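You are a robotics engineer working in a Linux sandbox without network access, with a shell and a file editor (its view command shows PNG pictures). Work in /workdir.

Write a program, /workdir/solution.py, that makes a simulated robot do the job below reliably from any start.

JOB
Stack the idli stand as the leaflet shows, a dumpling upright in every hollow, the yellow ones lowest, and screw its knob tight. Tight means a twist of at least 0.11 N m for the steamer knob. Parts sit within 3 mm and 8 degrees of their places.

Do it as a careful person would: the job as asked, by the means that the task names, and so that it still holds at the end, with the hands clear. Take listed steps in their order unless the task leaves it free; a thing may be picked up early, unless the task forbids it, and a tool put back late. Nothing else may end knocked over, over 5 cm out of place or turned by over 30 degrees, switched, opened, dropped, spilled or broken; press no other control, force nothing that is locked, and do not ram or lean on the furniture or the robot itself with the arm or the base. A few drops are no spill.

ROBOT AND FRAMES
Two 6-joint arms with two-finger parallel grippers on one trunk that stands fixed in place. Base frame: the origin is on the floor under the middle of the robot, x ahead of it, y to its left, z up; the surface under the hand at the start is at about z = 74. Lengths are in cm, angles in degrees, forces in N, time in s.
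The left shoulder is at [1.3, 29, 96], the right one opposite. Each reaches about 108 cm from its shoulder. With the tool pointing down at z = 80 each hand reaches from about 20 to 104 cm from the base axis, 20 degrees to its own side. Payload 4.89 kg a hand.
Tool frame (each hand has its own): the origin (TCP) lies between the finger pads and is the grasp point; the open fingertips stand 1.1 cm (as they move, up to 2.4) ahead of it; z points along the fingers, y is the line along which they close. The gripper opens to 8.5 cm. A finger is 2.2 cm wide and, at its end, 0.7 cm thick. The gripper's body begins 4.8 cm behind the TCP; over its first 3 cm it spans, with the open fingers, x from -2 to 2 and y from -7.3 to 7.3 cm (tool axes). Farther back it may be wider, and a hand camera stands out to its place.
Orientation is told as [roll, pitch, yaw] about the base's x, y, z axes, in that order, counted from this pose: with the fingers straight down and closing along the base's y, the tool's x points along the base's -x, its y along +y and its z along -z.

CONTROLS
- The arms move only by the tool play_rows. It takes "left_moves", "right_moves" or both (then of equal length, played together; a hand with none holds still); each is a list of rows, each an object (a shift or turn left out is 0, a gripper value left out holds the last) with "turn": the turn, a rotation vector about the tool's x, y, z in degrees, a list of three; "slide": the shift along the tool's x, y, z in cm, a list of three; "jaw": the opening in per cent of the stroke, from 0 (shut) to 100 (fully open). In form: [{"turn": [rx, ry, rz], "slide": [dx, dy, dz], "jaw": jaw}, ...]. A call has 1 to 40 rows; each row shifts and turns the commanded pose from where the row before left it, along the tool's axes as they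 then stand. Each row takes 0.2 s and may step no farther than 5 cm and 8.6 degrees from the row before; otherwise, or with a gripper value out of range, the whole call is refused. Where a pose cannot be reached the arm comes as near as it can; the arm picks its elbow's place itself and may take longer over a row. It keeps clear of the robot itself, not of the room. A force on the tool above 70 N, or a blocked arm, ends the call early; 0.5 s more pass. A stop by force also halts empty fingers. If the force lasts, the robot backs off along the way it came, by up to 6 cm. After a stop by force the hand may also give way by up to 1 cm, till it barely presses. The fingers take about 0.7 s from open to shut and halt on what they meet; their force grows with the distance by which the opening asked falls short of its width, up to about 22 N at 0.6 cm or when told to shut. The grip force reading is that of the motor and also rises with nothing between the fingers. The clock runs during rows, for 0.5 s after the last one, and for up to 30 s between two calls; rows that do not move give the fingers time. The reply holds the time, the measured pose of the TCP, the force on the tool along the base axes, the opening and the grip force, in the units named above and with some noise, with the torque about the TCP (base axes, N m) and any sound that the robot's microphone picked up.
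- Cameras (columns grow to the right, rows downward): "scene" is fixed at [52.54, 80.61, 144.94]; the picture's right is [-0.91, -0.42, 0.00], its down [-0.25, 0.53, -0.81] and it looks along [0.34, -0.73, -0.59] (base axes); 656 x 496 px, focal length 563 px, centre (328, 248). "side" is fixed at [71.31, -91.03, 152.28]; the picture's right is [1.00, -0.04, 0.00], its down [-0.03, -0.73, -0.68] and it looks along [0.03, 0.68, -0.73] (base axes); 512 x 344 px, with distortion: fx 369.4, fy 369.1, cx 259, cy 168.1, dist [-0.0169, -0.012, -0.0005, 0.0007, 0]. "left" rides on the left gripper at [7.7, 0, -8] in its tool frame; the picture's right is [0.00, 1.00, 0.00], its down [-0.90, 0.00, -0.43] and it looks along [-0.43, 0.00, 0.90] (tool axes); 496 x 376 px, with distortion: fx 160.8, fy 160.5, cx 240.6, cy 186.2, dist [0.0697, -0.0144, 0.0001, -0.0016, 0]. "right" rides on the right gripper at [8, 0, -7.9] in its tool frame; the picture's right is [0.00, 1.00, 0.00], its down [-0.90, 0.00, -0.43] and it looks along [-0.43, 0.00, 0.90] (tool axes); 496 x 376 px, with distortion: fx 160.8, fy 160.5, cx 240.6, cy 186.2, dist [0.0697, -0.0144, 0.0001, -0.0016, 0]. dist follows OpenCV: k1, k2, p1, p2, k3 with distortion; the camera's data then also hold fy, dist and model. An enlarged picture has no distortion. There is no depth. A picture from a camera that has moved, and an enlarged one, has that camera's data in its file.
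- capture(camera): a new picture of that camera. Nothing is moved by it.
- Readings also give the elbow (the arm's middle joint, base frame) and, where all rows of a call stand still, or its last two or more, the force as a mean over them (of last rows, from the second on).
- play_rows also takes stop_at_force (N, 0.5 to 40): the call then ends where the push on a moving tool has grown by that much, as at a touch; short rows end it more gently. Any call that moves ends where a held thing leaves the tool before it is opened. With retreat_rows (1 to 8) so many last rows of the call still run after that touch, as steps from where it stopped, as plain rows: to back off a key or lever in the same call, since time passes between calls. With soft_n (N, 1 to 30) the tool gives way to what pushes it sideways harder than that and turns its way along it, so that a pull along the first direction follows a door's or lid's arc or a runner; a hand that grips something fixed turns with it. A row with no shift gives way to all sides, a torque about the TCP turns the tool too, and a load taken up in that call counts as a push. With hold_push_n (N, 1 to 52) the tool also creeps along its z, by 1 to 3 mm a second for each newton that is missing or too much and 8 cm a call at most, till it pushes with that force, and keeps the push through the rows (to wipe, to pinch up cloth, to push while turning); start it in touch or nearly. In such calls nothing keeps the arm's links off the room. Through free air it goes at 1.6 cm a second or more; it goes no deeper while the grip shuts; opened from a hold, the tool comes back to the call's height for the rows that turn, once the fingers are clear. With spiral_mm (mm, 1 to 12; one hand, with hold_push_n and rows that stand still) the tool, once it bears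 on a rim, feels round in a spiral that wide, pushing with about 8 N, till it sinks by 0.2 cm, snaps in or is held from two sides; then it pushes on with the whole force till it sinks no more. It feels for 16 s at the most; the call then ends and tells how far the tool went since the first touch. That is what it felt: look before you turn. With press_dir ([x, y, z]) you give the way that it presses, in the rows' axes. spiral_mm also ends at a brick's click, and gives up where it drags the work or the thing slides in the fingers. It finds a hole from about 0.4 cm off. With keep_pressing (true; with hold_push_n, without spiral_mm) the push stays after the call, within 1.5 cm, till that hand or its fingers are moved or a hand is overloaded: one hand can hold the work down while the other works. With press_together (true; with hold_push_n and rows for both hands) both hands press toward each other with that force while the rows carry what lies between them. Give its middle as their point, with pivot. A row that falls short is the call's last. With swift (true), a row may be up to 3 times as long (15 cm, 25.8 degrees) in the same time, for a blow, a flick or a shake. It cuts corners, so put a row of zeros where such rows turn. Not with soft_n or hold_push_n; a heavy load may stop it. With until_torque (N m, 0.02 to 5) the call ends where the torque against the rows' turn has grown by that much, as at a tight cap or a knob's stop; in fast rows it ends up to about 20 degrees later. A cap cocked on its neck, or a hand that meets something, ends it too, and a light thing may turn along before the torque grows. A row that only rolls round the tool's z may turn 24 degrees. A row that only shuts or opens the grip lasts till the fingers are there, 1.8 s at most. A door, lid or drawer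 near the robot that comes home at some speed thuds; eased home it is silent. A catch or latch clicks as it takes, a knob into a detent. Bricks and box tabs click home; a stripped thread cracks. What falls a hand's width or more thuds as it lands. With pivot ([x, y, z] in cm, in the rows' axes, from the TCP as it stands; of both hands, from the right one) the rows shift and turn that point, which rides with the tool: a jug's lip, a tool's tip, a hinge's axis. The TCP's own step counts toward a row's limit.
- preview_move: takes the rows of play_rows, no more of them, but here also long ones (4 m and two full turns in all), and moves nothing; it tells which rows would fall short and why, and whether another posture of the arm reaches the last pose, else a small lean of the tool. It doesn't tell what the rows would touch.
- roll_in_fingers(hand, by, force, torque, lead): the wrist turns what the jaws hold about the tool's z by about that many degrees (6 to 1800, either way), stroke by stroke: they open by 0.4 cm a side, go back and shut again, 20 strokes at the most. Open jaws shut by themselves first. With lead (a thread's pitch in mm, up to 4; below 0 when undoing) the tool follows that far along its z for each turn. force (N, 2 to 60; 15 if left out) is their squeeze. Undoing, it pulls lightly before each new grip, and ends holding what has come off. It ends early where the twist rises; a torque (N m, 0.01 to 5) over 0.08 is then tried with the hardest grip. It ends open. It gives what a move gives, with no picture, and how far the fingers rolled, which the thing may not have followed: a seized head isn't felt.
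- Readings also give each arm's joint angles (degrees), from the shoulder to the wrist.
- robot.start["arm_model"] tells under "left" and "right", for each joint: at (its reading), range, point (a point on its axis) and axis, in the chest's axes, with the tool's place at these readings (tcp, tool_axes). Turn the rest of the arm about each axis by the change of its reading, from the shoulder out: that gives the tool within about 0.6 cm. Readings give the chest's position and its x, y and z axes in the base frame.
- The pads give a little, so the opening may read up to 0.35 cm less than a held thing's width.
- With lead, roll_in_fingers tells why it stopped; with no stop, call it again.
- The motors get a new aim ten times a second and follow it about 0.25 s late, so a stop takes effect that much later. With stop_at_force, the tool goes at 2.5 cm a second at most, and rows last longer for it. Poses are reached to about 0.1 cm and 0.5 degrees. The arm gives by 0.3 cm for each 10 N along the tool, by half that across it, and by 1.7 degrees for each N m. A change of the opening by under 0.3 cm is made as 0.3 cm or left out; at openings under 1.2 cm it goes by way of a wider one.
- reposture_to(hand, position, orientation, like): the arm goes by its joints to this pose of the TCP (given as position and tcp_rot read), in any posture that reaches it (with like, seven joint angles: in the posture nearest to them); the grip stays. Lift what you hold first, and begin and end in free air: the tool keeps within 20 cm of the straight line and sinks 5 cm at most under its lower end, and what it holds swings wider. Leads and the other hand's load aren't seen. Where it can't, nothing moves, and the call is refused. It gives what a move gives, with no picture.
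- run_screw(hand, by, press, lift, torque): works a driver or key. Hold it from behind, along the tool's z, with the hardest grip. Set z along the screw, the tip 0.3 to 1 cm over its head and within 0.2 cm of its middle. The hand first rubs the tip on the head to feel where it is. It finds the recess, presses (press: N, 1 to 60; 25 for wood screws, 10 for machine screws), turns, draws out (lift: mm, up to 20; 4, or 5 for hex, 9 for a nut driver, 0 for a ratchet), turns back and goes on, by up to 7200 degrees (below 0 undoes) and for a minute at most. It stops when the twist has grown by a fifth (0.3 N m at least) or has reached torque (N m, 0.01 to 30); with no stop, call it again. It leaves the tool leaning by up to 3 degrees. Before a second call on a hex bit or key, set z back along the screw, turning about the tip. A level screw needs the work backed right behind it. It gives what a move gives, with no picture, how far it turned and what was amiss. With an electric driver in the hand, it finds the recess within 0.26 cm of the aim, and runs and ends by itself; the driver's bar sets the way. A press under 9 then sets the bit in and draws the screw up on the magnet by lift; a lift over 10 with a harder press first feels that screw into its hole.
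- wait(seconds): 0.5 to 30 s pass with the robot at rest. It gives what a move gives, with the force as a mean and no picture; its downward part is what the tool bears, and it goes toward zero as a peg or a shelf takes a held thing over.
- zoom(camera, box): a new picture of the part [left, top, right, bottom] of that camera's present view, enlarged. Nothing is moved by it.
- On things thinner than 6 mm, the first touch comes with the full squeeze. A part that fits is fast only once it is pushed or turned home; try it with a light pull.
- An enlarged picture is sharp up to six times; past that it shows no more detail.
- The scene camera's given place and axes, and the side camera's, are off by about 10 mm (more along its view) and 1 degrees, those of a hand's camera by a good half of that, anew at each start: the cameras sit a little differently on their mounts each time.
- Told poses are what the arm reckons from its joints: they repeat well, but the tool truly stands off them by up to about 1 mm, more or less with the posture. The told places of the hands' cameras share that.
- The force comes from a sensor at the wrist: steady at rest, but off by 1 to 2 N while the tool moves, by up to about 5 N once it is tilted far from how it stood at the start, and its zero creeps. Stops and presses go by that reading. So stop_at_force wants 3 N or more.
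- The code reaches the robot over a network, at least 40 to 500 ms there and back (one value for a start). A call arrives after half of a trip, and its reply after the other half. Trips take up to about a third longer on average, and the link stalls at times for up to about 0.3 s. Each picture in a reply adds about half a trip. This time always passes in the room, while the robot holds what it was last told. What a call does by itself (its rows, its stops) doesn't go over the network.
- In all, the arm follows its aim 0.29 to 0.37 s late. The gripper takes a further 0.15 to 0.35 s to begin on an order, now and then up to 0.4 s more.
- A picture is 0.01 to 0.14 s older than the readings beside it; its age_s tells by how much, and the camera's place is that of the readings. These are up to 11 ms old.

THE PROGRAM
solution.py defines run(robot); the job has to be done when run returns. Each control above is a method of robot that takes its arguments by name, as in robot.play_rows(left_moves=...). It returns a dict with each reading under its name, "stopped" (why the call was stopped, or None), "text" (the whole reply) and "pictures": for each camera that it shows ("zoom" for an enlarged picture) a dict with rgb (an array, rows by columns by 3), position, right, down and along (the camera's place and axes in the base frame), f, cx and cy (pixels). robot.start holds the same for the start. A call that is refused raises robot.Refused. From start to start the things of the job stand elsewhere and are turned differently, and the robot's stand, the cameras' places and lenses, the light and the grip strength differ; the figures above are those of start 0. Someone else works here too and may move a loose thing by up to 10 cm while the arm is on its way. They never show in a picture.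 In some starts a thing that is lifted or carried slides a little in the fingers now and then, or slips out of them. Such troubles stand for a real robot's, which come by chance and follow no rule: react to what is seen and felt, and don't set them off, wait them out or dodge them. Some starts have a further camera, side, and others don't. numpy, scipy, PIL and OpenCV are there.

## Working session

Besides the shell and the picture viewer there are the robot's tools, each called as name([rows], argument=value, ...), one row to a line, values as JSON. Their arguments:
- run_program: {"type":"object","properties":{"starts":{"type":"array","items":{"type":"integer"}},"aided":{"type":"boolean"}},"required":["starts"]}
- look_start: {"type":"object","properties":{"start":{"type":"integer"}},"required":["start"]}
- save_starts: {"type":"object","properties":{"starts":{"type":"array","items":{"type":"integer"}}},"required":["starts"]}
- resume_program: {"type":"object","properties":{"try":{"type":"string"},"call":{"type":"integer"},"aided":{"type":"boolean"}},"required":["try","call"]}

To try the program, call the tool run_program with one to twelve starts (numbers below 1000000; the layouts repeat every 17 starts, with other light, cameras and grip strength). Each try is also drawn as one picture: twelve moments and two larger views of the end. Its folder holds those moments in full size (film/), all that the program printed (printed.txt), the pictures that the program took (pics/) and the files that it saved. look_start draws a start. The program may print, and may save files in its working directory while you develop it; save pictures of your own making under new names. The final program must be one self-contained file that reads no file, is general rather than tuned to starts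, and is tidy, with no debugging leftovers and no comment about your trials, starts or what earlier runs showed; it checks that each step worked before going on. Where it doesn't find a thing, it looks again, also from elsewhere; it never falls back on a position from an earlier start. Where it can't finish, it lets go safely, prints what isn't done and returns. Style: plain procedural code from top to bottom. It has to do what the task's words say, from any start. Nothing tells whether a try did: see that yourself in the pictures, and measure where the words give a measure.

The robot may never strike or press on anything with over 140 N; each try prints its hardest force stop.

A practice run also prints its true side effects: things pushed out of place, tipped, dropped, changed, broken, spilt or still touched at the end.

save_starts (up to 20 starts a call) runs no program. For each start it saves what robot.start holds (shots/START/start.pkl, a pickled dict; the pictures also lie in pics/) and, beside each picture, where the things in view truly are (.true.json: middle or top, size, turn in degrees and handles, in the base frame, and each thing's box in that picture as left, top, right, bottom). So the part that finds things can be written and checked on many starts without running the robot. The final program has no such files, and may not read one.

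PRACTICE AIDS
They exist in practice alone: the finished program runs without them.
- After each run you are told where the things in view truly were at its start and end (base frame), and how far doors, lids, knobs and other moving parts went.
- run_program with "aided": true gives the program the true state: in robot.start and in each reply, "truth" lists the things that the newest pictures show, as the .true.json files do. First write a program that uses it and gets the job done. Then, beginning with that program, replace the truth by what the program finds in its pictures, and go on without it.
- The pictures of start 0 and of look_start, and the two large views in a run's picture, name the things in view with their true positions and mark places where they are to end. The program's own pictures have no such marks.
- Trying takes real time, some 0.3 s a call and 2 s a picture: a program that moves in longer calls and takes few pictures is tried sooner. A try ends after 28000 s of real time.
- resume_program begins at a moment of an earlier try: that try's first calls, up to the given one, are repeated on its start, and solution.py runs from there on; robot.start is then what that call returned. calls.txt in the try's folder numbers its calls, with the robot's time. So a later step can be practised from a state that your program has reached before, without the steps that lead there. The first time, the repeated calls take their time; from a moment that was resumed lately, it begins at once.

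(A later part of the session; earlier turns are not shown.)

```bash
cd /workdir; cat src/60_shapes*; cat src/95_main.py; cat dev/dbg.py dev/full.py dev/sum.sh
```

```text
# ---------------------------------------------------------------- measuring the small things

def facing(view, point):
    """A pose at a point whose x-y plane faces the camera."""
    along = unit(point - view["camera"][:3, 3])
    right = unit(np.cross(view["camera"][:3, 1], along))
    pose = frame(point)
    pose[:3, :3] = np.column_stack([right, np.cross(along, right), along])
    return pose


def spokes(view, pose, length):
    """Points on spokes round a pose's middle, their pixels, and how sharply the colour changes along them."""
    points = apply(pose, np.array([heading(a) for a in range(0, 360, 5)])[:, None] * np.arange(0, length, 0.01)[:, None])
    pixels = project(view, points)
    colour = ndimage.gaussian_filter1d(sample(view["rgb"], pixels), 3.0, axis=1)
    return points, pixels, np.gradient(colour, axis=1) / np.sqrt(colour + 10)


def outline(view, point, kind):
    """Lines of sight that graze a dumpling or the knob near a point."""
    pose, hue = facing(view, point), hues(view["rgb"])
    own, other = (hue["yellow"], hue["grey"]) if kind == "round" else (hue["grey"], hue["yellow"])
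    own = filled(own, 400).astype(np.float32)
    for _ in range(2):
        points, pixels, change = spokes(view, pose, 3.4)
        inside, valid = sample(own, pixels) > 0.5, usable(view, pixels)
        clear = valid & ~inside & (sample(other.astype(np.float32), pixels) < 0.5)
        sharp = np.linalg.norm(change - 0.75 * change.mean(-1, keepdims=True), axis=-1)
        edges = [points[i, end - 18 + sharp[i, end - 18:end + 8].argmax()] for i, end in enumerate(inside.argmin(1))
                 if 25 < end < 310 and clear[i, end + 10:end + 30].all() and valid[i, end - 25:end].all()]
        if len(edges) < 12:
            return np.zeros((0, 3))
        if len(edges) > 45:
            pose[:3, 3] = np.mean(edges, axis=0)
    return unit(np.array(edges) - view["camera"][:3, 3])


def depth_in(kind, across, up):
    """How far points lie outside a turned shape; they are given by their distance from its axis and their height."""
    nearest = np.inf
    for profile in PROFILES[kind]:
        corners = np.array(profile)
        normals = unit(np.diff(corners, axis=0)[:, ::-1] * [1, -1])
        beyond = across[..., None] * normals[:, 0] + up[..., None] * normals[:, 1] - (corners[1:] * normals).sum(1)
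        nearest = np.minimum(nearest, beyond.max(-1))
    return nearest


def grazing(kind, middle, axis, eyes, ways):
    """By how much lines of sight miss grazing a shape."""
    closest = eyes - middle - ((eyes - middle) * ways).sum(1, keepdims=True) * ways
    points = closest[:, None] + np.linspace(-1.9, 1.9, 20)[:, None] * ways[:, None]
    up = points @ axis
    return depth_in(kind, np.sqrt(np.maximum((points ** 2).sum(-1) - up ** 2, 0)), up + WAIST[kind]).min(1)


def meeting(eyes, ways):
    """The point nearest to some lines."""
    across = np.eye(3) - ways[:, :, None] * ways[:, None]
    return np.linalg.lstsq(across.sum(0), np.einsum("nij,nj->i", across, eyes), rcond=None)[0]


def tilted_axes(step):
    """Ways that an axis may point, so many degrees apart, but for those near the vertical."""
    return [frame(turn=tilt * heading(way))[:3, 2] for tilt in range(16, 168, step)
            for way in np.arange(0, 360, step / np.sin(np.radians(tilt)))]


def fit_shape(kind, views, guess, tries):
    """Fits a shape to its outlines, from upright and from so many likely axes: misfit, axis, its middle in each view."""
    ways = [outline(view, guess, kind) for view in views]
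    if min(len(way) for way in ways) < 20:
        return []
    owner = np.concatenate([np.full(len(way), i) for i, way in enumerate(ways)])
    eyes, ways = np.array([view["camera"][:3, 3] for view in views])[owner], np.vstack(ways)
    planes = np.array([facing(view, guess) for view in views])
    outward = unit(np.einsum("nij,ni->nj", planes[owner, :3, :2], ways))
    slopes = (np.eye(len(views))[owner, :, None] * outward[:, None]).reshape(len(ways), -1)

    def middles(q):
        return planes[:, :3, 3] + np.einsum("nij,nj->ni", planes[:, :3, :2], q[3:].reshape(-1, 2))

    def errors(q):
        return np.append(grazing(kind, middles(q)[owner], unit(q[:3]), eyes, ways), np.linalg.norm(q[:3]) - 1)

    def rough_fit(axis):
        missed, weights = errors(np.append(axis, np.zeros(2 * len(views))))[:-1], np.ones(len(ways))
        for _ in range(4):
            shifts = np.linalg.lstsq(slopes * weights[:, None], missed * weights, rcond=None)[0]
            weights = 1 / np.hypot(1, (missed - slopes @ shifts) / 0.04)
        return -np.log(weights).sum(), np.append(axis, shifts)

    starts = [rough_fit(UP)[1]]
    for _, q in sorted(map(rough_fit, tilted_axes(10) if tries else []), key=lambda pair: pair[0]):
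        if len(starts) <= tries and all(q[:3] @ other[:3] < 0.95 for other in starts):
            starts.append(q)
    fits = []
    for q in starts:
        fit = least_squares(errors, q, loss="cauchy", f_scale=0.03, max_nfev=15, xtol=1e-4)
        fits.append((np.sqrt(2 * fit.cost / len(ways)), unit(fit.x[:3]), middles(fit.x)))
    return fits


def edge_field(view, pose, radius, cell):
    """The edges on a pose's x-y plane, and the cells' places. An edge is a complex number with twice its direction."""
    rgb, valid, grid = flatten(view, pose, radius, cell)
    light = cv2.GaussianBlur(np.sqrt(rgb + 5), (0, 0), 1.2)
    slope = (cv2.Sobel(light, cv2.CV_32F, 1, 0) + 1j * cv2.Sobel(light, cv2.CV_32F, 0, 1)) / 8
    return (slope ** 2).mean(-1) / ((np.abs(slope) ** 2).mean(-1) + 0.05 ** 2) * cv2.erode(valid.astype(np.uint8), disc(2)), grid


def match_edges(view, pose, pattern, reach, cell):
    """Finds a square pattern of edges on a pose's x-y plane within reach of its middle: its place, and a score up to 1."""
    edges, grid = edge_field(view, pose, (len(pattern) // 2 + 1 + np.ceil(reach / cell)) * cell, cell)
    score = sum(cv2.filter2D(part(edges).astype(np.float32), -1, part(pattern / np.abs(pattern).sum()).astype(np.float32))
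                for part in (np.real, np.imag))
    score[np.linalg.norm(grid, axis=-1) > reach] = -1
    top = np.maximum(score - score.max() + 0.07 * abs(score.max()) + 1e-6, 0)
    top *= np.linalg.norm(grid - grid.reshape(-1, 3)[score.argmax()], axis=-1) < 4 * cell
    return apply(pose, (grid * top[..., None]).sum((0, 1)) / top.sum()), float(score.max())


def pleats(view, tip, reach):
    """Finds where the pleats of a pointed dumpling meet, within reach of a guess: that place, and a score."""
    ticks = np.arange(-1.08, 1.1, 0.04)
    places = ticks + 1j * ticks[:, None]
    band = (np.abs(places) > 0.3) * (np.abs(places) < 1.1) / np.maximum(np.abs(places), 0.3)
    return match_edges(view, facing(view, tip), -band * np.exp(2j * np.angle(places)), reach, 0.04)


def rings(view, pose, radii, reach, cell):
    """Finds concentric circles on a pose's x-y plane within reach of its middle: their middle, and a score."""
    ticks = np.arange(-int(max(radii) / cell + 3), int(max(radii) / cell + 3) + 1)
    places = ticks + 1j * ticks[:, None]
    band = sum(np.exp(-(np.abs(places) - radius / cell) ** 2 / 2) / radius for radius in radii)
    return match_edges(view, pose, band * np.exp(2j * np.angle(places)), reach, cell)


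def silhouette(view, shape, middle, axis, reach, cell=0.04):
    """Finds the outline of a thing whose axis is known, within reach of a guess: its middle, and a score."""
    plane, half = facing(view, middle), int(3.8 / cell)
    first = unit(np.cross(axis, [0.3, 0.9, 0.1]))
    around = np.array([heading(a)[:2] for a in range(0, 360, 10)]) @ [first, np.cross(axis, first)]
    shade = np.zeros((2 * half + 1,) * 2, np.uint8)
    for profile in PROFILES[shape]:
        points = middle + np.vstack([radius * around + (up - WAIST[shape]) * axis for radius, up in profile])
        flat = apply(np.linalg.inv(plane), onto_plane(view, project(view, points), middle, plane[:3, 2]))[:, :2]
        cv2.fillConvexPoly(shade, cv2.convexHull((16 * (flat / cell + half)).astype(np.int32)), 255, cv2.LINE_AA, 4)
    trimmed = sum(cv2.erode(shade, np.ones((2, 2)), anchor=anchor) / 2 for anchor in ((0, 0), (1, 1)))
    down, right = np.gradient(cv2.GaussianBlur(trimmed, (0, 0), 1.0))
    slope = right + 1j * down
    return match_edges(view, plane, np.abs(slope) * np.exp(2j * np.angle(slope)), reach, cell)


# ---------------------------------------------------------------- the job

def empty_hands():
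    """Puts down on the table what the hands hold."""
    for hand in HANDS:
        note(hand, S["robot"].wait(seconds=0.5))
    for hand, held in list(S["held"].items()):
        if held["shape"] not in DUMPLINGS and not holds(hand):
            trace(look(hand, pose_of(hand)[:3, 3], 30), "lost")
            let_go(hand, opening_of(hand) + 1.0, 3 * UP)
            continue
        park(other_hand(hand))
        if held["shape"] == "plate":
            put_plate_back(hand)
        else:
            put_down(hand, free_spots(hand, 5.0) or free_spots(hand, 3.0))


def see_to(name, step, check, *arguments):
    """Does a step and checks it. If it did not work, looks the table over and goes at it again. True once it is done."""
    S["slid"] = 0
    for S["attempt"] in range(12):
        try:
            if S["attempt"]:
                empty_hands()
                if "foot" in S:
                    take_stock(survey_views())
                    trace(None, "stock", [(t["kind"][:2], t["at"][:2].round().astype(int).tolist()) for t in S["things"]])
                if step is thread_plate:
                    level_plates()
                if check is not None and check(*arguments):
                    return True
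                if "foot" in S and stuck_at(S["foot"]["at"]):
                    settle_stand()
                if S["tiers"] and step is not fill_plate:
                    mend_plate()
            step(*arguments)
            if check is None or check(*arguments):
                return True
            raise Failed("it is not as it should be")
        except (S["robot"].Refused, *TROUBLES) as trouble:
            print("%s: %s" % (name, trouble))
            trace(None, "FAILED", name, trouble, "" if isinstance(trouble, Failed) else "EXC " + __import__("traceback").format_exc()[-900:])
    return False


def leaflet_steps():
    """The steps of the job in their order, each with its name, its check and what both are told."""
    steps = [("finding the parts", get_bearings, None), ("room for the stand", settle_stand, None),
             ("spacer 1", thread_spacer, spacer_is_on, "short"), ("room for the plates", settle_stand, None)]
    for tier, kind in enumerate(LAYERS, 1):
        steps += [("plate %d" % tier, thread_plate, plate_is_on),
                  ("dumplings of plate %d" % tier, fill_plate, plate_is_full, kind),
                  ("spacer %d" % (tier + 1), thread_spacer, spacer_is_on, "long" if tier < len(LAYERS) else "short")]
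    return steps + [("knob", start_knob, knob_is_on), ("tightening", tighten_knob, knob_is_tight)]


def run(robot):
    set_up(robot)
    steps = leaflet_steps()
    while steps and see_to(*steps[0]):
        steps.pop(0)
    try:
        empty_hands()
        for hand in HANDS:
            park(hand)
    except (robot.Refused, *TROUBLES) as trouble:
        print("clearing the hands: %s" % trouble)
    if steps:
        print("Not done: " + ", ".join(step[0] for step in steps))


import pickle, time, os
np.set_printoptions(precision=2,suppress=True,linewidth=200,legacy='1.25')
D={'n':0,'calls':0,'log':None}
def save(view,name,**kw):
    if view is None: return
    v={k:x for k,x in view.items() if k not in('rgb','free','raw')}; v.update(kw); v['white']=S['white'][view['hand']].copy()
    v['png']=cv2.imencode('.png',view['raw'][:,:,::-1])[1]
    pickle.dump(v,open(name+'.pkl','wb'))
def fmt(a):
    if isinstance(a,(float,np.floating)): return '%.2f'%a
    if isinstance(a,tuple): return ' '.join(fmt(x) for x in a)
    return str(a)
def trace(view,name,*args):
    D['n']+=1
    save(view,'v%03d_%s'%(D['n'],name.replace(' ','_')),args=args)
    if D['log'] is None: D['log']=open('log.txt','w')
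    D['log'].write('%d c%d t%.0f %s %s\n'%(D['n'],D['calls'],S['reply'].get('time_s',0),name,fmt(args))); D['log'].flush()
def save_quiet(view,name,*args):
    D['n']+=1; save(view,'v%03d_%s'%(D['n'],name.replace(' ','_')),args=args)
class Counting:
    def __init__(s,r): s.r=r; s.start=r.start; s.Refused=r.Refused
    def __getattr__(s,n):
        f=getattr(s.r,n)
        def g(**k):
            D['calls']+=1; r=f(**k)
            if 'truth' in r: D['truth']=r['truth']
            if r.get('stopped') or 'sound' in r.get('text','').lower(): trace(None,'REPLY',n,str(r.get('stopped'))[:70],[l for l in r['text'].split('\n') if 'sound' in l.lower()],[(r.get(h+'_opening'),r.get(h+'_grasp_force'),r.get(h+'_force')) for h in HANDS])
            return r
        return g
def checkpoint(name):
    st={k:v for k,v in S.items() if k not in('robot','reply') and not isinstance(k,tuple)}
    st['lens']={h:{k:(v if k!='rgb' else v[:,:,:1]*0) for k,v in S['robot'].start['pictures'][h].items()} for h in HANDS}
    pickle.dump((st,D['calls']),open('state_%s.pkl'%name,'wb')); trace(None,'CHECKPOINT',name)
def restore(robot,path):
    st,calls=pickle.load(open(path,'rb')); S.clear(); S.update(st); S.setdefault('held',{}); S['robot']=Counting(robot); D['calls']=calls
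    S['robot'].start=dict(robot.start,pictures=st['lens']); S['reply']=S['robot'].wait(seconds=0.5)
def drift(hand):
    off=np.linalg.inv(S["aim"][hand])@pose_of(hand)
    if D.get('dl') is None: D['dl']=open('drift.txt','w')
    import sys; fr=sys._getframe(2); names=[]
    while fr and len(names)<3: names.append(fr.f_code.co_name); fr=fr.f_back
    D['dl'].write('%d %s %.2f %.2f %s %s\n'%(D['calls'],hand,np.linalg.norm(off[:3,3]),np.linalg.norm(turn_of(off)),off[:3,3],' '.join(names))); D['dl'].flush()

_see_to=see_to; _set_up=set_up
def see_to(name,*a):
    ok=_see_to(name,*a)
    if ok: checkpoint(name.replace("dumplings of plate ","full").replace(' ','_'))
    return ok
def set_up(robot): _set_up(Counting(robot))
#!/bin/bash
# usage: sum.sh RUNPREFIX
for d in /workdir/runs/$1_*; do echo "== $(basename $d) last: $(grep CHECKPOINT $d/log.txt | tail -1 | cut -d' ' -f2,3,5)"; grep FAILED $d/log.txt | cut -c1-170 | sed 's/FAILED //'; done
```

```bash
cd /workdir; cat src/70_handling*
```

```text
# ---------------------------------------------------------------- picking up and putting down

def hands_for(place):
    return sorted(HANDS, key=lambda hand: span(S["shoulder"][hand], place) + (8 if hand == "left" else 0))


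def room_for(hand, pose, opening, skip):
    """The clearance at a pose and on the way down to it; below zero if it is out of reach or the stand hides the thing."""
    if not (reachable(hand, pose) and reachable(hand, shifted(pose, 6 * UP))):
        return -9.0
    if isinstance(skip, dict) and "shape" in skip and behind_stand((pose @ mount_of(hand))[:3, 3] + 3.5 * UP, skip["at"], 0.8):
        return -9.0
    room = clearance(hand, pose, opening, skip)
    if room > 0:
        way = glide(hand, drawn_in(hand, raised(pose)), shifted(pose, 6 * UP)) + [shifted(pose, 3 * UP)]
        room = min([room] + [clearance(hand, step, opening, skip) for step in way])
    return room


def best_pose(hand, poses, opening, skip, enough=1.0, least=0.25):
    """Of some poses, one with room round it that stretches the arm and turns the wrist little. Or None."""
    def effort(pose):
        stretch, twist, _, _ = posture(hand, pose)
        return abs(twist - posture(hand, S["aim"][hand])[1]) + 12 * max(0, stretch - 74) + 2 * max(0, abs(twist) - 145)

    best, most = None, least
    for pose in sorted((pose for pose in poses if reachable(hand, pose)), key=effort):
        room = room_for(hand, pose, opening, skip)
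        if room >= enough:
            return pose
        if room > most + 0.1 * (best is not None):
            best, most = pose, room
    return best


def all_round(place, pitch, point, first=0.0):
    return [tool_pose(place, 0, pitch, first + turn, point) for turn in range(0, 360, 10)]


def drop_from_list(thing):
    S["things"] = [other for other in S["things"] if other is not thing]


def listed(*kinds):
    return [thing for thing in S["things"] if thing["kind"] in kinds]


def kind_of(shape):
    return "spacer" if shape in SPACER_HEIGHT else shape


def find(shape):
    """A loose thing that may have a shape, just seen from above, and the hand that saw it.

    Those nearest the stand come first. Spacers and the knob are easily taken for each other when they lie on their sides.
    """
    kinds = ("spacer", "knob", "stray") if shape in RESTING else (shape,)
    for shift in ((0, 0), (-6, 9), (5, -9), None):
        for _ in range(6):
            things = [thing for thing in listed(*kinds) if thing.get("shape", shape) == shape]
            if not things:
                break
            thing = min(things, key=lambda thing: span(thing["at"], S["foot"]["at"]) + 200 * thing.get("misses", 0)
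                        + 300 * (thing["kind"] != kind_of(shape)))
            hand = hands_for(thing["at"])[0]
            scan(hand, thing["at"], 22 if shape == "plate" else 16)
            if any(thing is other for other in S["things"]):
                thing["misses"] = thing.get("misses", 0) + 1
                return thing, hand
        if shift is not None:
            take_stock(survey_views(shift))
            for way in range(0, 360, 45) if S["tiers"] and shape != "plate" and not listed(*kinds) else ():
                place = S["foot"]["at"] + (PLATE_RADIUS + 2) * heading(way)
                scan(hands_for(place)[0], place, 12)
    raise Failed("no %s was found" % NAMES[shape])


def free_spots(hand, margin):
    """Bare places on the table, those first that are near a hand and handy for both."""
    spots = np.array([at_height((x, y), 0.5) for x in range(50, 110, 2) for y in range(-70, 60, 2)])
    inner = np.all([charted(S["top"], spots + (margin + 2) * heading(a)) for a in range(0, 360, 45)], axis=0)
    room = np.minimum(gaps(spots), board_gap(spots) + 1.0)
    stand, own, other, way = (np.linalg.norm((spots - place)[:, :2], axis=1) for place in (
        S.get("home", S["foot"]["at"]), S["shoulder"][hand], S["shoulder"][other_hand(hand)], S["aim"][hand][:3, 3]))
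    room = np.minimum(room, stand - PLATE_RADIUS - 1)
    cost = np.abs(own - 70) + 2 * np.maximum(other - 77, 0) + 0.3 * way - 3 * np.minimum(room, margin + 4)
    cost += 2 * np.maximum(24 - stand, 0) * bool(S["tiers"])
    return [at_height(spots[i], 0) for i in np.argsort(cost) if inner[i] and room[i] > margin]


def lift(hand, height, step=2.5):
    move(hand, [shifted(S["aim"][hand], height * UP)], step)


def touch_free(hand, pose, force=6.0):
    """A short, slow move on which nothing should be touched."""
    if follow(hand, [pose], 1.0, stop_at_force=force):
        raise Failed("the %s hand met something: %s" % (hand, S["reply"]["stopped"]))
    follow(hand, [pose])
    if np.linalg.norm(pose_of(hand)[:3, 3] - pose[:3, 3]) > 0.6:
        raise Failed("the %s hand does not get to its place" % hand)


def tilt_of(axis):
    return np.degrees(np.arccos(np.clip(axis[2], -1, 1)))


def depth_below(shape, axis):
    """How far a thing's lowest point lies below its middle."""
    across, up = np.vstack(PROFILES[shape]).T
    return (across * np.hypot(axis[0], axis[1]) - (up - WAIST[shape]) * axis[2]).max()


def side_views(hand, thing, count, rise):
    """Pictures of a thing from different sides, where little else is in the way or behind it."""
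    middle, home = thing["at"], bearing(S["shoulder"][hand] - thing["at"])

    def murk(choice):
        steeper, way = choice
        line = middle + np.linspace(-7, 25, 33)[:, None] * (heading(way) + (rise + steeper) * UP)
        line[:, 2] = np.maximum(line[:, 2], S["table"] + 0.5)
        near = np.maximum(2.5 - gaps(line, thing), 0)
        floor_behind = not charted(S["top"], line[:1])[0]
        return near[:7].max() + 2 * near[7:].max() + 2 * floor_behind + abs(wrap(way - home)) / 300 + 6 * steeper

    views, taken, spoilt = [], [], []
    for steeper, way in sorted(itertools.product((0, 0.3, 0.7), range(0, 360, 15)), key=murk):
        new = all(50 < abs(wrap(way - other)) < 140 for other in taken) and all(abs(wrap(way - other)) > 20 for other in spoilt)
        if len(views) < count and len(spoilt) < 4 and new:
            eye = middle + 29 * unit(heading(way) + (rise + steeper) * UP)
            pose = viewpoint(hand, middle, eye, 3, pitches=(-40, -30, -15, 0, 15), yaws=way + np.arange(160, 201, 20))
            if pose is not None and span((pose @ mount_of(hand))[:3, 3], eye) < 4:
                travel(hand, pose, opening=STROKE)
                view = look(hand, middle, 3.4)
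                if thing["kind"] in DUMPLINGS and len(outline(view, middle, thing["kind"])) < 30:
                    trace(view, "spoilt", way, steeper)
                    spoilt.append(way)
                else:
                    views.append(view)
                    taken.append(way)
    if not views:
        raise Failed("a thing cannot be seen from the side")
    return views


def top_view(hand, thing):
    out = heading(bearing(thing["at"] - S["foot"]["at"])) * (6 if span(thing["at"], S["foot"]["at"]) < 15 else 0)
    view = go_and_see(hand, thing["at"], at_height(thing["at"] + out, 26), 3.4)
    if view is None:
        raise Failed("a thing cannot be seen from above")
    return view


def spacer_top(view, top, reach):
    """The middle of a standing spacer's top near a guess, and a score up to 1."""
    return rings(view, frame(top), [BORE_RADIUS, SPACER_RADIUS - 0.02], reach, 0.02)


def resting_poses():
    """The shapes of the spacers and the knob, each with the ways its axis may point as it rests on a level surface."""
    return [(shape, np.cos(np.radians(tilt)) * UP + np.sin(np.radians(tilt)) * heading(way))
            for shape in RESTING for tilt in RESTING[shape]
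            for way in (range(0, 360 if shape == "knob" else 180, 10) if tilt % 180 else [0])]


def best_rest(views, guess):
    """Which resting pose, on the table or the board, fits a view from above and others best: score, shape, axis, middle."""
    above, bases, choices = views[0], S["table"] + np.array([0, BOARD_HEIGHT]), []
    for shape, axis in resting_poses():
        centre = guess + (WAIST[shape] - np.vstack(PROFILES[shape])[:, 1].max() / 2) * axis * [1, 1, 0]
        start = onto_plane(above, project(above, centre), (bases[0] + depth_below(shape, axis)) * UP)
        choices.append((*silhouette(above, shape, start, axis, 1.7, 0.06)[::-1], shape, axis))
    choices.sort(key=lambda choice: -choice[0] - 0.3 * (abs(choice[3][2]) > 0.99))
    fits = []
    for (_, middle, shape, axis), base in itertools.product(choices[:8], bases):
        height = (base + depth_below(shape, axis)) * UP
        middle, score = silhouette(above, shape, onto_plane(above, project(above, middle), height), axis, 0.3)
        middle = onto_plane(above, project(above, middle), height)
        scores = [score] + [silhouette(view, shape, middle, axis, 0.3)[1] for view in views[1:]]
        fits.append((np.mean(scores), shape, axis, middle))
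    trace(above, "rests", guess, sorted([(round(float(f[0]), 2), f[1], round(tilt_of(f[2])), round(f[3][2] - 74, 1)) for f in fits])[::-1][:3])
    for view in views[1:]: save_quiet(view, "rests", guess)
    return max(fits, key=lambda fit: fit[0])


def dumpling_pose(views, kind, guess):
    """The axis and the middle of a dumpling, from its outlines in a view from above and others."""
    eyes = np.array([view["camera"][:3, 3] for view in views])
    for view in views: save_quiet(view, "exam " + kind, guess)
    middle = guess
    for tries in (0, 0, 5):
        fits = [fit for fit in fit_shape(kind, views, middle, tries) if tilt_of(fit[1]) < 168]
        if not fits:
            raise Failed("a dumpling is not where it was seen")
        misfit, axis, middles = min(fits, key=lambda fit: fit[0] - 0.002 * (tilt_of(fit[1]) < UPRIGHT))
        middle = meeting(eyes, unit(middles - eyes))
    trace(None, "fit", kind, "%.3f" % misfit, tilt_of(axis), middle, middle[2] - S["table"] - depth_below(kind, axis), sorted({(round(f[0], 3), round(tilt_of(f[1]))) for f in fits if f[1] @ axis < 0.9})[:1])
    if misfit > 0.06:
        raise Failed("a dumpling is not where it was seen")
    axis = UP if tilt_of(axis) < UPRIGHT else axis
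    base = BOARD_HEIGHT if middle[2] - S["table"] - depth_below(kind, axis) > BOARD_HEIGHT / 2 else 0.0
    height = max(base + depth_below(kind, axis), 0.0 if axis is UP else middle[2] - S["table"])
    return axis, onto_plane(views[0], project(views[0], middles[0]), at_height(middle, height))


def examine(hand, thing):
    """Notes a small thing's shape, its middle and the way its axis points."""
    kind, views = thing["kind"], [top_view(hand, thing)]
    if kind in DUMPLINGS:
        views += side_views(hand, thing, 2, 0.38 if kind == "round" else 0.6)
        axis, middle = dumpling_pose(views, kind, thing["at"])
        thing.update(shape=kind, axis=axis, at=middle)
        return
    views += side_views(hand, thing, 1, 0.8)
    score, shape, axis, middle = best_rest(views, thing["at"])
    if score < 0.45:
        raise Failed("a part is not where it was seen")
    thing.update(kind=kind_of(shape), shape=shape, axis=axis, at=middle)


def sight(hand, shape, middle, axis):
    """The middle of a thing that the hand is about to grip, as its camera sees it from there."""
    view = look(hand, middle, 3.4)
    seen, score = silhouette(view, shape, middle, axis, 0.9)
    if abs(unit(seen - view["camera"][:3, 3])[2]) > 0.7:
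        seen = onto_plane(view, project(view, seen), middle)
    trace(view, "sight", shape, seen - middle, score)
    if score < 0.35:
        raise Failed("a thing is no longer where it was seen")
    return seen


def squeeze(hand, shape):
    """Shuts the fingers on a thing. A dumpling is only just held, a trifle more firmly each time that it has slid out."""
    if shape in DUMPLINGS:
        opening = SOFT_GRIP - np.interp(S["slid"], (0, 2, 4, 5, 8), (0.0, 0.03, 0.03, 0.1, 0.16))
        set_jaw(hand, opening + 0.33)
        set_jaw(hand, opening)
        note(hand, S["robot"].wait(seconds=0.5))
    else:
        set_jaw(hand, 0.0)
    trace(None, "squeeze", S["slid"], opening_of(hand), reading(hand, "grasp_force"))


def fullness(view, shape, middle):
    """How much of a circle that fits into a dumpling has the dough's colour, where that is most near a place."""
    rgb, valid, grid = flatten(view, facing(view, middle), 2.6, 0.05)
    ticks = np.arange(-1.5, 1.51, 0.05)
    circle = (np.abs(np.hypot(ticks, ticks[:, None]) - 1.42) < 0.05).astype(np.float32)
    dough, seen = (cv2.filter2D(mask.astype(np.float32), -1, circle / circle.sum())
                   for mask in (valid & hues(rgb)["yellow" if shape == "round" else "grey"], valid))
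    return (dough / np.maximum(seen, 0.5))[np.linalg.norm(grid, axis=-1) < 0.9].max()


def dumpling_in_hand(hand):
    """Whether the camera shows a dumpling between the fingers. Notes where it lies there, and how it looks."""
    held, tool = S["held"][hand], pose_of(hand)
    middle, axis = apply(tool, held["point"]), tool[:3, :3] @ held["axis"]
    view = look(hand, middle, 3.4)
    there = fullness(view, held["shape"], middle) > (0.95 if held["shape"] == "round" else 0.83)
    if "edges" in held and held["shape"] == "pointed":
        seen, score = match_edges(view, facing(view, middle), held["edges"], 0.9, 0.04)
        there = there and score > 0.17 + 0.15 * np.linalg.norm(seen - middle)
    else:
        seen, score = silhouette(view, held["shape"], middle, axis, 0.9)
    trace(view, "held dumpling", middle, (seen - middle) @ tool[:3, :3], score, fullness(view, held["shape"], middle), there, opening_of(hand))
    if not there:
        S["slid"] += 1
        return False
    edges, grid = edge_field(view, facing(view, seen), 2.0, 0.04)
    held.update(point=apply(np.linalg.inv(tool), seen), edges=edges * (np.linalg.norm(grid, axis=-1) < 1.95))
    return True


def holds(hand):
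    """Whether a hand still has what it took."""
    shape = S["held"][hand]["shape"]
    if shape in DUMPLINGS:
        return dumpling_in_hand(hand)
    least, most = (0.15, 1.0) if shape == "plate" else np.add(WIDTH[shape], (-0.5, 0.4))
    return least < opening_of(hand) < most and reading(hand, "grasp_force") > 1.0


def check_grip(hand):
    if not holds(hand):
        raise Failed("the %s hand does not hold its part" % hand)


def grasp(hand, thing):
    """Shuts the fingers, which stand round a small thing, and notes how they hold it."""
    shape, tool = thing["shape"], pose_of(hand)
    _, pitch, yaw = angles_of(hand, tool)
    point, axis = apply(np.linalg.inv(tool), thing["at"]) * [1, 0, 1], tool[:3, :3].T @ thing["axis"]
    S["held"][hand] = {"shape": shape, "kind": thing["kind"], "point": point, "axis": axis,
                       "pitch": pitch - np.degrees(np.arctan2(thing["axis"] @ heading(yaw), thing["axis"][2]))}
    sideways = unit(np.cross(axis, (0, 1, 0)))
    S["load"][hand] = point + np.array([radius * np.array(way) + (up - WAIST[shape]) * axis
                                        for radius, up in np.vstack(PROFILES[shape])
                                        for way in ((0, 1, 0), (0, -1, 0), sideways, -sideways)])
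    drop_from_list(thing)
    squeeze(hand, shape)


def take(hand, thing, pose):
    """Picks up an examined thing at a pose of the tool."""
    travel(hand, shifted(pose, 3.5 * UP), opening=WIDTH[thing["shape"]] + 1.7)
    seen = sight(hand, thing["shape"], thing["at"], thing["axis"])
    pose, thing["at"] = shifted(pose, seen - thing["at"]), seen
    move(hand, [shifted(pose, 2.5 * UP)])
    touch_free(hand, pose)
    grasp(hand, thing)
    out = heading(bearing(seen - S["foot"]["at"])) * np.clip(12.5 - span(seen, S["foot"]["at"]), 0, 1.5) * bool(S["tiers"])
    move(hand, [shifted(pose, out + 0.7 * UP), shifted(pose, out + 5.0 * UP)], 1.2)
    check_grip(hand)


def carry(hand, goal, step=2.0):
    """Brings a held thing to a pose, no higher over the things on the way than it has to go."""
    def clear(pose):
        load = apply(pose, S["load"][hand])
        below = min(gaps(load).min(), board_gap(load).min(), load[:, 2].min() - S["table"] - 1.0)
        return min(below, clearance(hand, pose, opening_of(hand))) > 1.0

    start, needs = S["aim"][hand], []
    poses = [start] + glide(hand, start, goal, 2.0)
    for pose in poses:
        heights = np.arange(min(start[2, 3], goal[2, 3]), S["table"] + TRAVEL_HEIGHT + 1)
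        needs.append(next((z for z in heights if clear(drawn_in(hand, shifted(pose, (z - pose[2, 3]) * UP)))), heights[-1]))
    needs[0], needs[-1] = start[2, 3], min(needs[-1], goal[2, 3])
    way = [drawn_in(hand, shifted(pose, (z - pose[2, 3]) * UP)) for pose, z in zip(poses, ndimage.maximum_filter1d(needs, 3))]
    trace(None, "carry", (np.array(needs) - S["table"]).round().astype(int))
    move(hand, way + [goal], step + 0.3)


def let_go(hand, opening, back):
    """Opens the fingers and draws them back by a shift."""
    set_jaw(hand, opening)
    S["held"].pop(hand, None)
    S["load"][hand] = np.zeros((0, 3))
    move(hand, [shifted(S["aim"][hand], back)], 1.5)


def put_down(hand, spots):
    """Sets a held small thing down on one of some bare places, as upright as the wrist allows.

    If it has to tip over, it does so away from the stand, where there is room for the next grip.
    """
    held = S["held"][hand]
    shape, opening = held["shape"], WIDTH[held["shape"]] + 1.2
    pitches = np.append(PITCHES, np.clip(held["pitch"], PITCHES[0], PITCHES[-1]))
    for pitch in sorted(pitches, key=lambda pitch: abs(pitch - held["pitch"])):
        axis = tool_pose((0, 0, 0), 0, pitch, 0)[:3, :3] @ held["axis"]
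        for spot in spots[:12:3] + spots[12::max(1, len(spots) // 8)]:
            middle = spot + (depth_below(shape, axis) + 0.15) * UP
            away = heading(bearing(spot - S["foot"]["at"]))
            poses = [pose for pose in all_round(middle, pitch, held["point"]) if away @ pose[:3, :3] @ held["axis"] > -0.3]
            pose = best_pose(hand, poses, opening, None, enough=0.5)
            if pose is not None:
                carry(hand, shifted(pose, 2 * UP))
                follow(hand, [pose], 0.5, stop_at_force=3.5)
                let_go(hand, opening, 5 * UP)
                S["things"].append({"kind": held["kind"], "at": at_height(spot, 1.7)})
                trace(look(hand, middle, 4), "put down", pitch, tilt_of(axis), spot)
                return S["things"][-1]
    raise Failed("there is no room to put a thing down")


def any_grip(thing):
    """A hand and a pose to take a thing, from which the wrist can turn it as nearly upright as may be."""
    shape, axis, choices = thing["shape"], thing["axis"], []
    point, ground = np.array(GRIP_POINT[shape]) * [0, 0, 1], thing["at"][2] - depth_below(shape, axis)
    for yaw, pitch in itertools.product(bearing(axis) + np.arange(0, 360, 10), PITCHES):
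        side = abs(axis @ heading(yaw + 90))
        last = pitch - np.degrees(np.arctan2(axis @ heading(yaw), axis[2]))
        if side < 0.45:
            beyond = max(0, last - PITCHES[-1], PITCHES[0] - last)
            pose = tool_pose(thing["at"], 0, pitch, yaw, point)
            pose = shifted(pose, max(0.0, ground + 0.1 - apply(pose, hand_points(WIDTH[shape]))[:, 2].min()) * UP)
            choices.append((beyond + 150 * side + (abs(pitch - 25) + abs(last - 25)) / 20, pose))
    for _, pose in sorted(choices, key=lambda choice: choice[0]):
        for hand in hands_for(thing["at"]):
            if room_for(hand, pose, WIDTH[shape] + 1.7, thing) > 0.4:
                return hand, pose
    thing["stuck"] = True
    raise Failed("there is no room to grip a %s" % NAMES[shape])


def rehouse(thing):
    """Moves an examined thing to a bare and handy place, and stands it up as far as one turn of the wrist goes."""
    hand, pose = any_grip(thing)
    take(hand, thing, pose)
    return put_down(hand, free_spots(hand, 5.0) or free_spots(hand, 3.0))


def fetch(shape, pitches, goal, skip):
    """Picks up a thing standing upright, with a hand that can bring it to a goal. Returns that hand."""
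    for _ in range(10):
        thing, hand = find(shape)
        examine(hand, thing)
        upright = tilt_of(thing["axis"]) < UPRIGHT
        if upright and thing["shape"] != shape:
            thing["misses"] = 0
            continue
        for hand, pitch in itertools.product(hands_for(thing["at"]), pitches) if upright else ():
            pose = best_pose(hand, all_round(thing["at"], pitch, GRIP_POINT[shape]), WIDTH[shape] + 1.7, thing)
            ends = all_round(goal + WAIST[shape] * UP, pitch, GRIP_POINT[shape])
            least = -0.5 if skip == "rod" else 0.05
            if pose is not None and best_pose(hand, ends, WIDTH[shape] + 0.4, skip, least=least) is not None:
                take(hand, thing, pose)
                return hand
        rehouse(thing)["misses"] = -1
    raise Failed("no %s could be picked up" % NAMES[shape])
```

```bash
cd /workdir; cat src/75_stand*
```

```text
# ---------------------------------------------------------------- the stand

def see_stand(hand):
    """Whether a hand's camera sees the stand where it was known to be. Notes where it is."""
    radius, height = (PLATE_RADIUS, S["tiers"][-1]["deck"] + RIM_HEIGHT) if S["tiers"] else (FOOT_RADIUS, 0.2)
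    rim = at_height(S["foot"]["at"], height)
    for reach, cell in ((1.5, 0.06), (12.0, 0.1)):
        view = look(hand, rim, radius + reach)
        place, score = rings(view, frame(rim), [radius], reach, cell)
        trace(view, "stand", place - rim, score)
        if score > 0.4:
            S["foot"]["at"] = place
            return span(place, rim) < 1.5
    return False


def see_tip(hand):
    """The rod's tip as a hand's camera sees it from where it is."""
    tip = at_height(S["foot"]["at"], ROD_HEIGHT)
    view = look(hand, tip, 1.0)
    place, score = rings(view, frame(tip), [TIP_RADIUS, ROD_RADIUS], 0.3, 0.0125)
    trace(view, "tip", place - tip, score)
    return place if score > 0.3 else tip


def over_stand(hand, height=ROD_HEIGHT + 22, other_poses=()):
    """Takes a hand's camera over the rod, clear of the other arm at some poses, and notes where the stand is."""
    for _ in range(3):
        foot = S["foot"]["at"]
        away = heading(bearing(foot - other_poses[0][:3, 3])) if other_poses else np.zeros(3)
        for off in (3, 5, 7, 9, 12):
            eye = at_height(foot + off * away, height)
            pose = viewpoint(hand, at_height(foot, ROD_HEIGHT - 4), eye, 6, other_poses=other_poses)
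            if pose is not None:
                break
        else:
            raise Failed("the %s hand cannot look down on the stand" % hand)
        trace(None, "over", off)
        travel(hand, pose, opening=STROKE, beside=bool(other_poses))
        if see_stand(hand):
            return
    raise Failed("the stand was not found")


def knob_stretch(hand, place):
    """How far an arm has to stretch to hold the knob over a stand at a place."""
    return posture(hand, tool_pose(at_height(place, ROD_HEIGHT + 5), 0, 0, 0))[0]


def handy(place, margin=0.8):
    """Whether one hand reaches the knob, and both reach the plates, on a stand at a place."""
    rims = [knob_stretch(hand, place + PLATE_RADIUS * heading(bearing(S["shoulder"][hand] - place))) + 1 for hand in HANDS]
    return max(min(knob_stretch(hand, place) for hand in HANDS), *rims) < FULL_REACH - margin


def crowding(place):
    """The loose things that would be in the way of a stand at a place."""
    reach = {"plate": 2 * PLATE_RADIUS + 0.3, "spacer": PLATE_RADIUS + 1.3}
    return [thing for thing in S["things"]
            if thing is not S["foot"] and span(thing["at"], place) < reach.get(thing["kind"], PLATE_RADIUS + 1.8)]


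def hemmed_in(thing, place):
    """Whether a full stand at a place would leave no room to grip a small thing."""
    shape, now = thing["kind"] if thing["kind"] in WIDTH else "short", dict(S)
    probe, foot = {"shape": shape, "at": at_height(thing["at"], WAIST[shape])}, {"kind": "foot", "at": place}
    S.pop("board", None)
    S.update(foot=foot, things=[foot], tiers=[{"deck": TOP_DECK, "yaw": 0.0, "filled": [0, 1, 2, 3]}])
    free = any(room_for(hand, pose, WIDTH[shape] + 1.7, probe) > 0.7 for pitch in (LEAN, 50, 20, 0)
               for hand in hands_for(probe["at"]) for pose in all_round(probe["at"], pitch, GRIP_POINT[shape]))
    S.update(now)
    return not free


def in_the_way(place):
    """The small things that have to be moved before plates are stacked at a place."""
    close = crowding(place)
    return [thing for thing in S["things"] if thing["kind"] not in ("foot", "plate") and (
        any(thing is other for other in close) or (span(thing["at"], place) < 24 and hemmed_in(thing, place)))]


def stuck_at(place):
    """The things that could not be gripped and lie close to a stand at a place."""
    return [thing for thing in S["things"] if thing.get("stuck") and (
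        span(thing["at"], place) < PLATE_RADIUS + 7 or (span(thing["at"], place) < 24 and hemmed_in(thing, place)))]


def home_for_stand():
    """The place nearest to the stand where it is in reach and has room."""
    foot, choices = S["foot"]["at"], []
    for shift in itertools.product(np.arange(-20.0, 8), np.arange(-16.0, 17), [0.0]):
        place = at_height(foot + shift, 0.2)
        rim = place + (FOOT_RADIUS + 0.5) * np.array([heading(a) for a in range(0, 360, 15)])
        if handy(place, 1.6) and board_gap(rim).min() > -0.5 and charted(S["top"], rim).all() and leaflet_gap(rim).min() > 3:
            near = {id(thing): thing["kind"] for a in (0, 90, 180, 270) for thing in crowding(place + 0.7 * heading(a))}
            choices.append((span(place, foot) + sum(60 if kind == "plate" else 6 for kind in near.values()), place))
    for _, place in sorted(choices, key=lambda choice: choice[0]):
        if not stuck_at(place) and all((place - foot)[:2] @ (thing["at"] - foot)[:2] <= 0 for thing in stuck_at(foot)):
            return place
    raise Failed("there is no place in reach for the stand")


def move_stand(place):
    """Takes the stand by its rod and carries it low over the table to a place."""
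    hand, point, height = hands_for(S["foot"]["at"])[0], (0, 0, 1.5), max(10, S["stack"] + 2.45)
    if height > ROD_HEIGHT:
        raise Failed("too little of the rod is left to move the stand by")
    over_stand(hand)
    grip = at_height(see_tip(hand), height)
    shift = at_height(place, height) - grip
    poses = [pose for pose in all_round(grip, LEAN, point) if reachable(hand, shifted(pose, shift))]
    pose = best_pose(hand, poses, 3.0, "rod", least=0.1)
    if pose is None:
        raise Failed("there is no room to grip the rod")
    travel(hand, raised(pose), opening=3.0)
    if not see_stand(hand) or span(S["foot"]["at"], grip) > 0.6:
        raise Failed("the stand has moved")
    touch_free(hand, pose)
    set_jaw(hand, 0.0)
    try:
        move(hand, [shifted(pose, 0.5 * UP), shifted(pose, shift + 0.5 * UP)], 0.6)
        follow(hand, [shifted(pose, shift)], 0.25, stop_at_force=5.0)
    finally:
        S["foot"]["at"] = apply(pose_of(hand), point)
        let_go(hand, 3.0, 8 * UP)


def settle_stand():
    """Sees to it that the stand is in reach of both hands and that it and the loose things leave each other room."""
    for _ in range(14):
        over_stand(hands_for(S["foot"]["at"])[0])
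        stays = handy(S["foot"]["at"]) and not stuck_at(S["foot"]["at"])
        S["home"] = S["foot"]["at"] if stays else home_for_stand()
        near = in_the_way(S["home"])
        trace(None, "settle", S["foot"]["at"], S["home"], [(t["kind"], t["at"]) for t in near])
        if near:
            hand = hands_for(near[0]["at"])[0]
            scan(hand, near[0]["at"])
            if any(near[0] is thing for thing in in_the_way(S["home"])):
                examine(hand, near[0])
                rehouse(near[0])
        elif stays:
            return
        else:
            move_stand(S["home"])
    raise Failed("no room could be made for the stand")


# ---------------------------------------------------------------- spacers

def thread_spacer(shape):
    """Threads a spacer on the rod and lets it down on the stack."""
    height, above = SPACER_HEIGHT[shape], SPACER_HEIGHT[shape] - WAIST[shape]
    low = max(S["stack"] + WAIST[shape] + 0.3, ROD_HEIGHT - 9.3)
    hand = fetch(shape, (LEAN, 50), at_height(S["foot"]["at"], low - WAIST[shape]), "rod")
    held = S["held"][hand]
    for _ in range(3):
        end = best_pose(hand, all_round(at_height(S["foot"]["at"], low), held["pitch"], held["point"]), 3.0, "rod", least=-0.5)
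        if end is None:
            raise Failed("there is no room to put the spacer on the rod")
        hover = shifted(end, (ROD_HEIGHT + WAIST[shape] + 1.5 - low) * UP)
        carry(hand, shifted(hover, 2.6 * heading(bearing(-hover[:3, 2]))))
        check_grip(hand)
        if see_stand(hand):
            break
    else:
        raise Failed("the stand was not found")
    tip, top = see_tip(hand), apply(pose_of(hand), held["point"]) + above * UP
    view = look(hand, top, 1.6)
    found = [spacer_top(view, onto_plane(view, project(view, top), top - sunk * UP), 0.5) for sunk in np.arange(0, 1.3, 0.3)]
    trace(view, "spacer held", np.array([f[1] for f in found]), found[0][0] - top)
    top, score = max(found, key=lambda pair: pair[1])
    check_grip(hand)
    if score < 0.3:
        raise Failed("the spacer is not seen in the hand")
    hover = shifted(S["aim"][hand], tip - top + (height + 0.5) * UP)
    move(hand, [shifted(hover, 0.7 * UP), hover], 1.5)
    save_quiet(look(hand, tip, 1.5), "hover")
    if follow(hand, [shifted(hover, -1.7 * UP)], 0.3, stop_at_force=4.0):
        note(hand, S["robot"].play_rows(**{hand + "_moves": [{}, {}]}, hold_push_n=6, spiral_mm=4,
                                        press_dir=(-S["aim"][hand][2, :3]).tolist()))
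        trace(None, "spiral", S["reply"]["text"][:300])
        if pose_of(hand)[2, 3] > hover[2, 3] - 1.0:
            raise Failed("the spacer did not go on the rod")
    follow(hand, [shifted(S["aim"][hand], (end[2, 3] - S["aim"][hand][2, 3]) * UP)], 1.0, stop_at_force=6.0)
    let_go(hand, 3.0, -3.5 * S["aim"][hand][:3, 2])


def spacer_is_on(shape):
    """Whether a spacer lies on the stack, seen at a slant. Notes the stack's new height."""
    hand = hands_for(S["foot"]["at"])[0]
    over_stand(hand)
    top, middle = (at_height(S["foot"]["at"], S["stack"] + height) for height in (SPACER_HEIGHT[shape], WAIST[shape]))
    eye = at_height(top + 16 * heading(bearing(S["shoulder"][hand] - top)), ROD_HEIGHT + 20)
    view = go_and_see(hand, top, eye, 3.5, pitches=(0, 20, -15))
    if view is None:
        raise Failed("the stand cannot be seen from the side")
    scores = rings(view, frame(top), [SPACER_RADIUS - 0.02], 0.3, 0.02)[1], silhouette(view, shape, middle, UP, 0.3)[1]
    trace(view, "spacer on", scores)
    if np.mean(scores) < 0.25:
        return False
    S["stack"] += SPACER_HEIGHT[shape]
    return True
```

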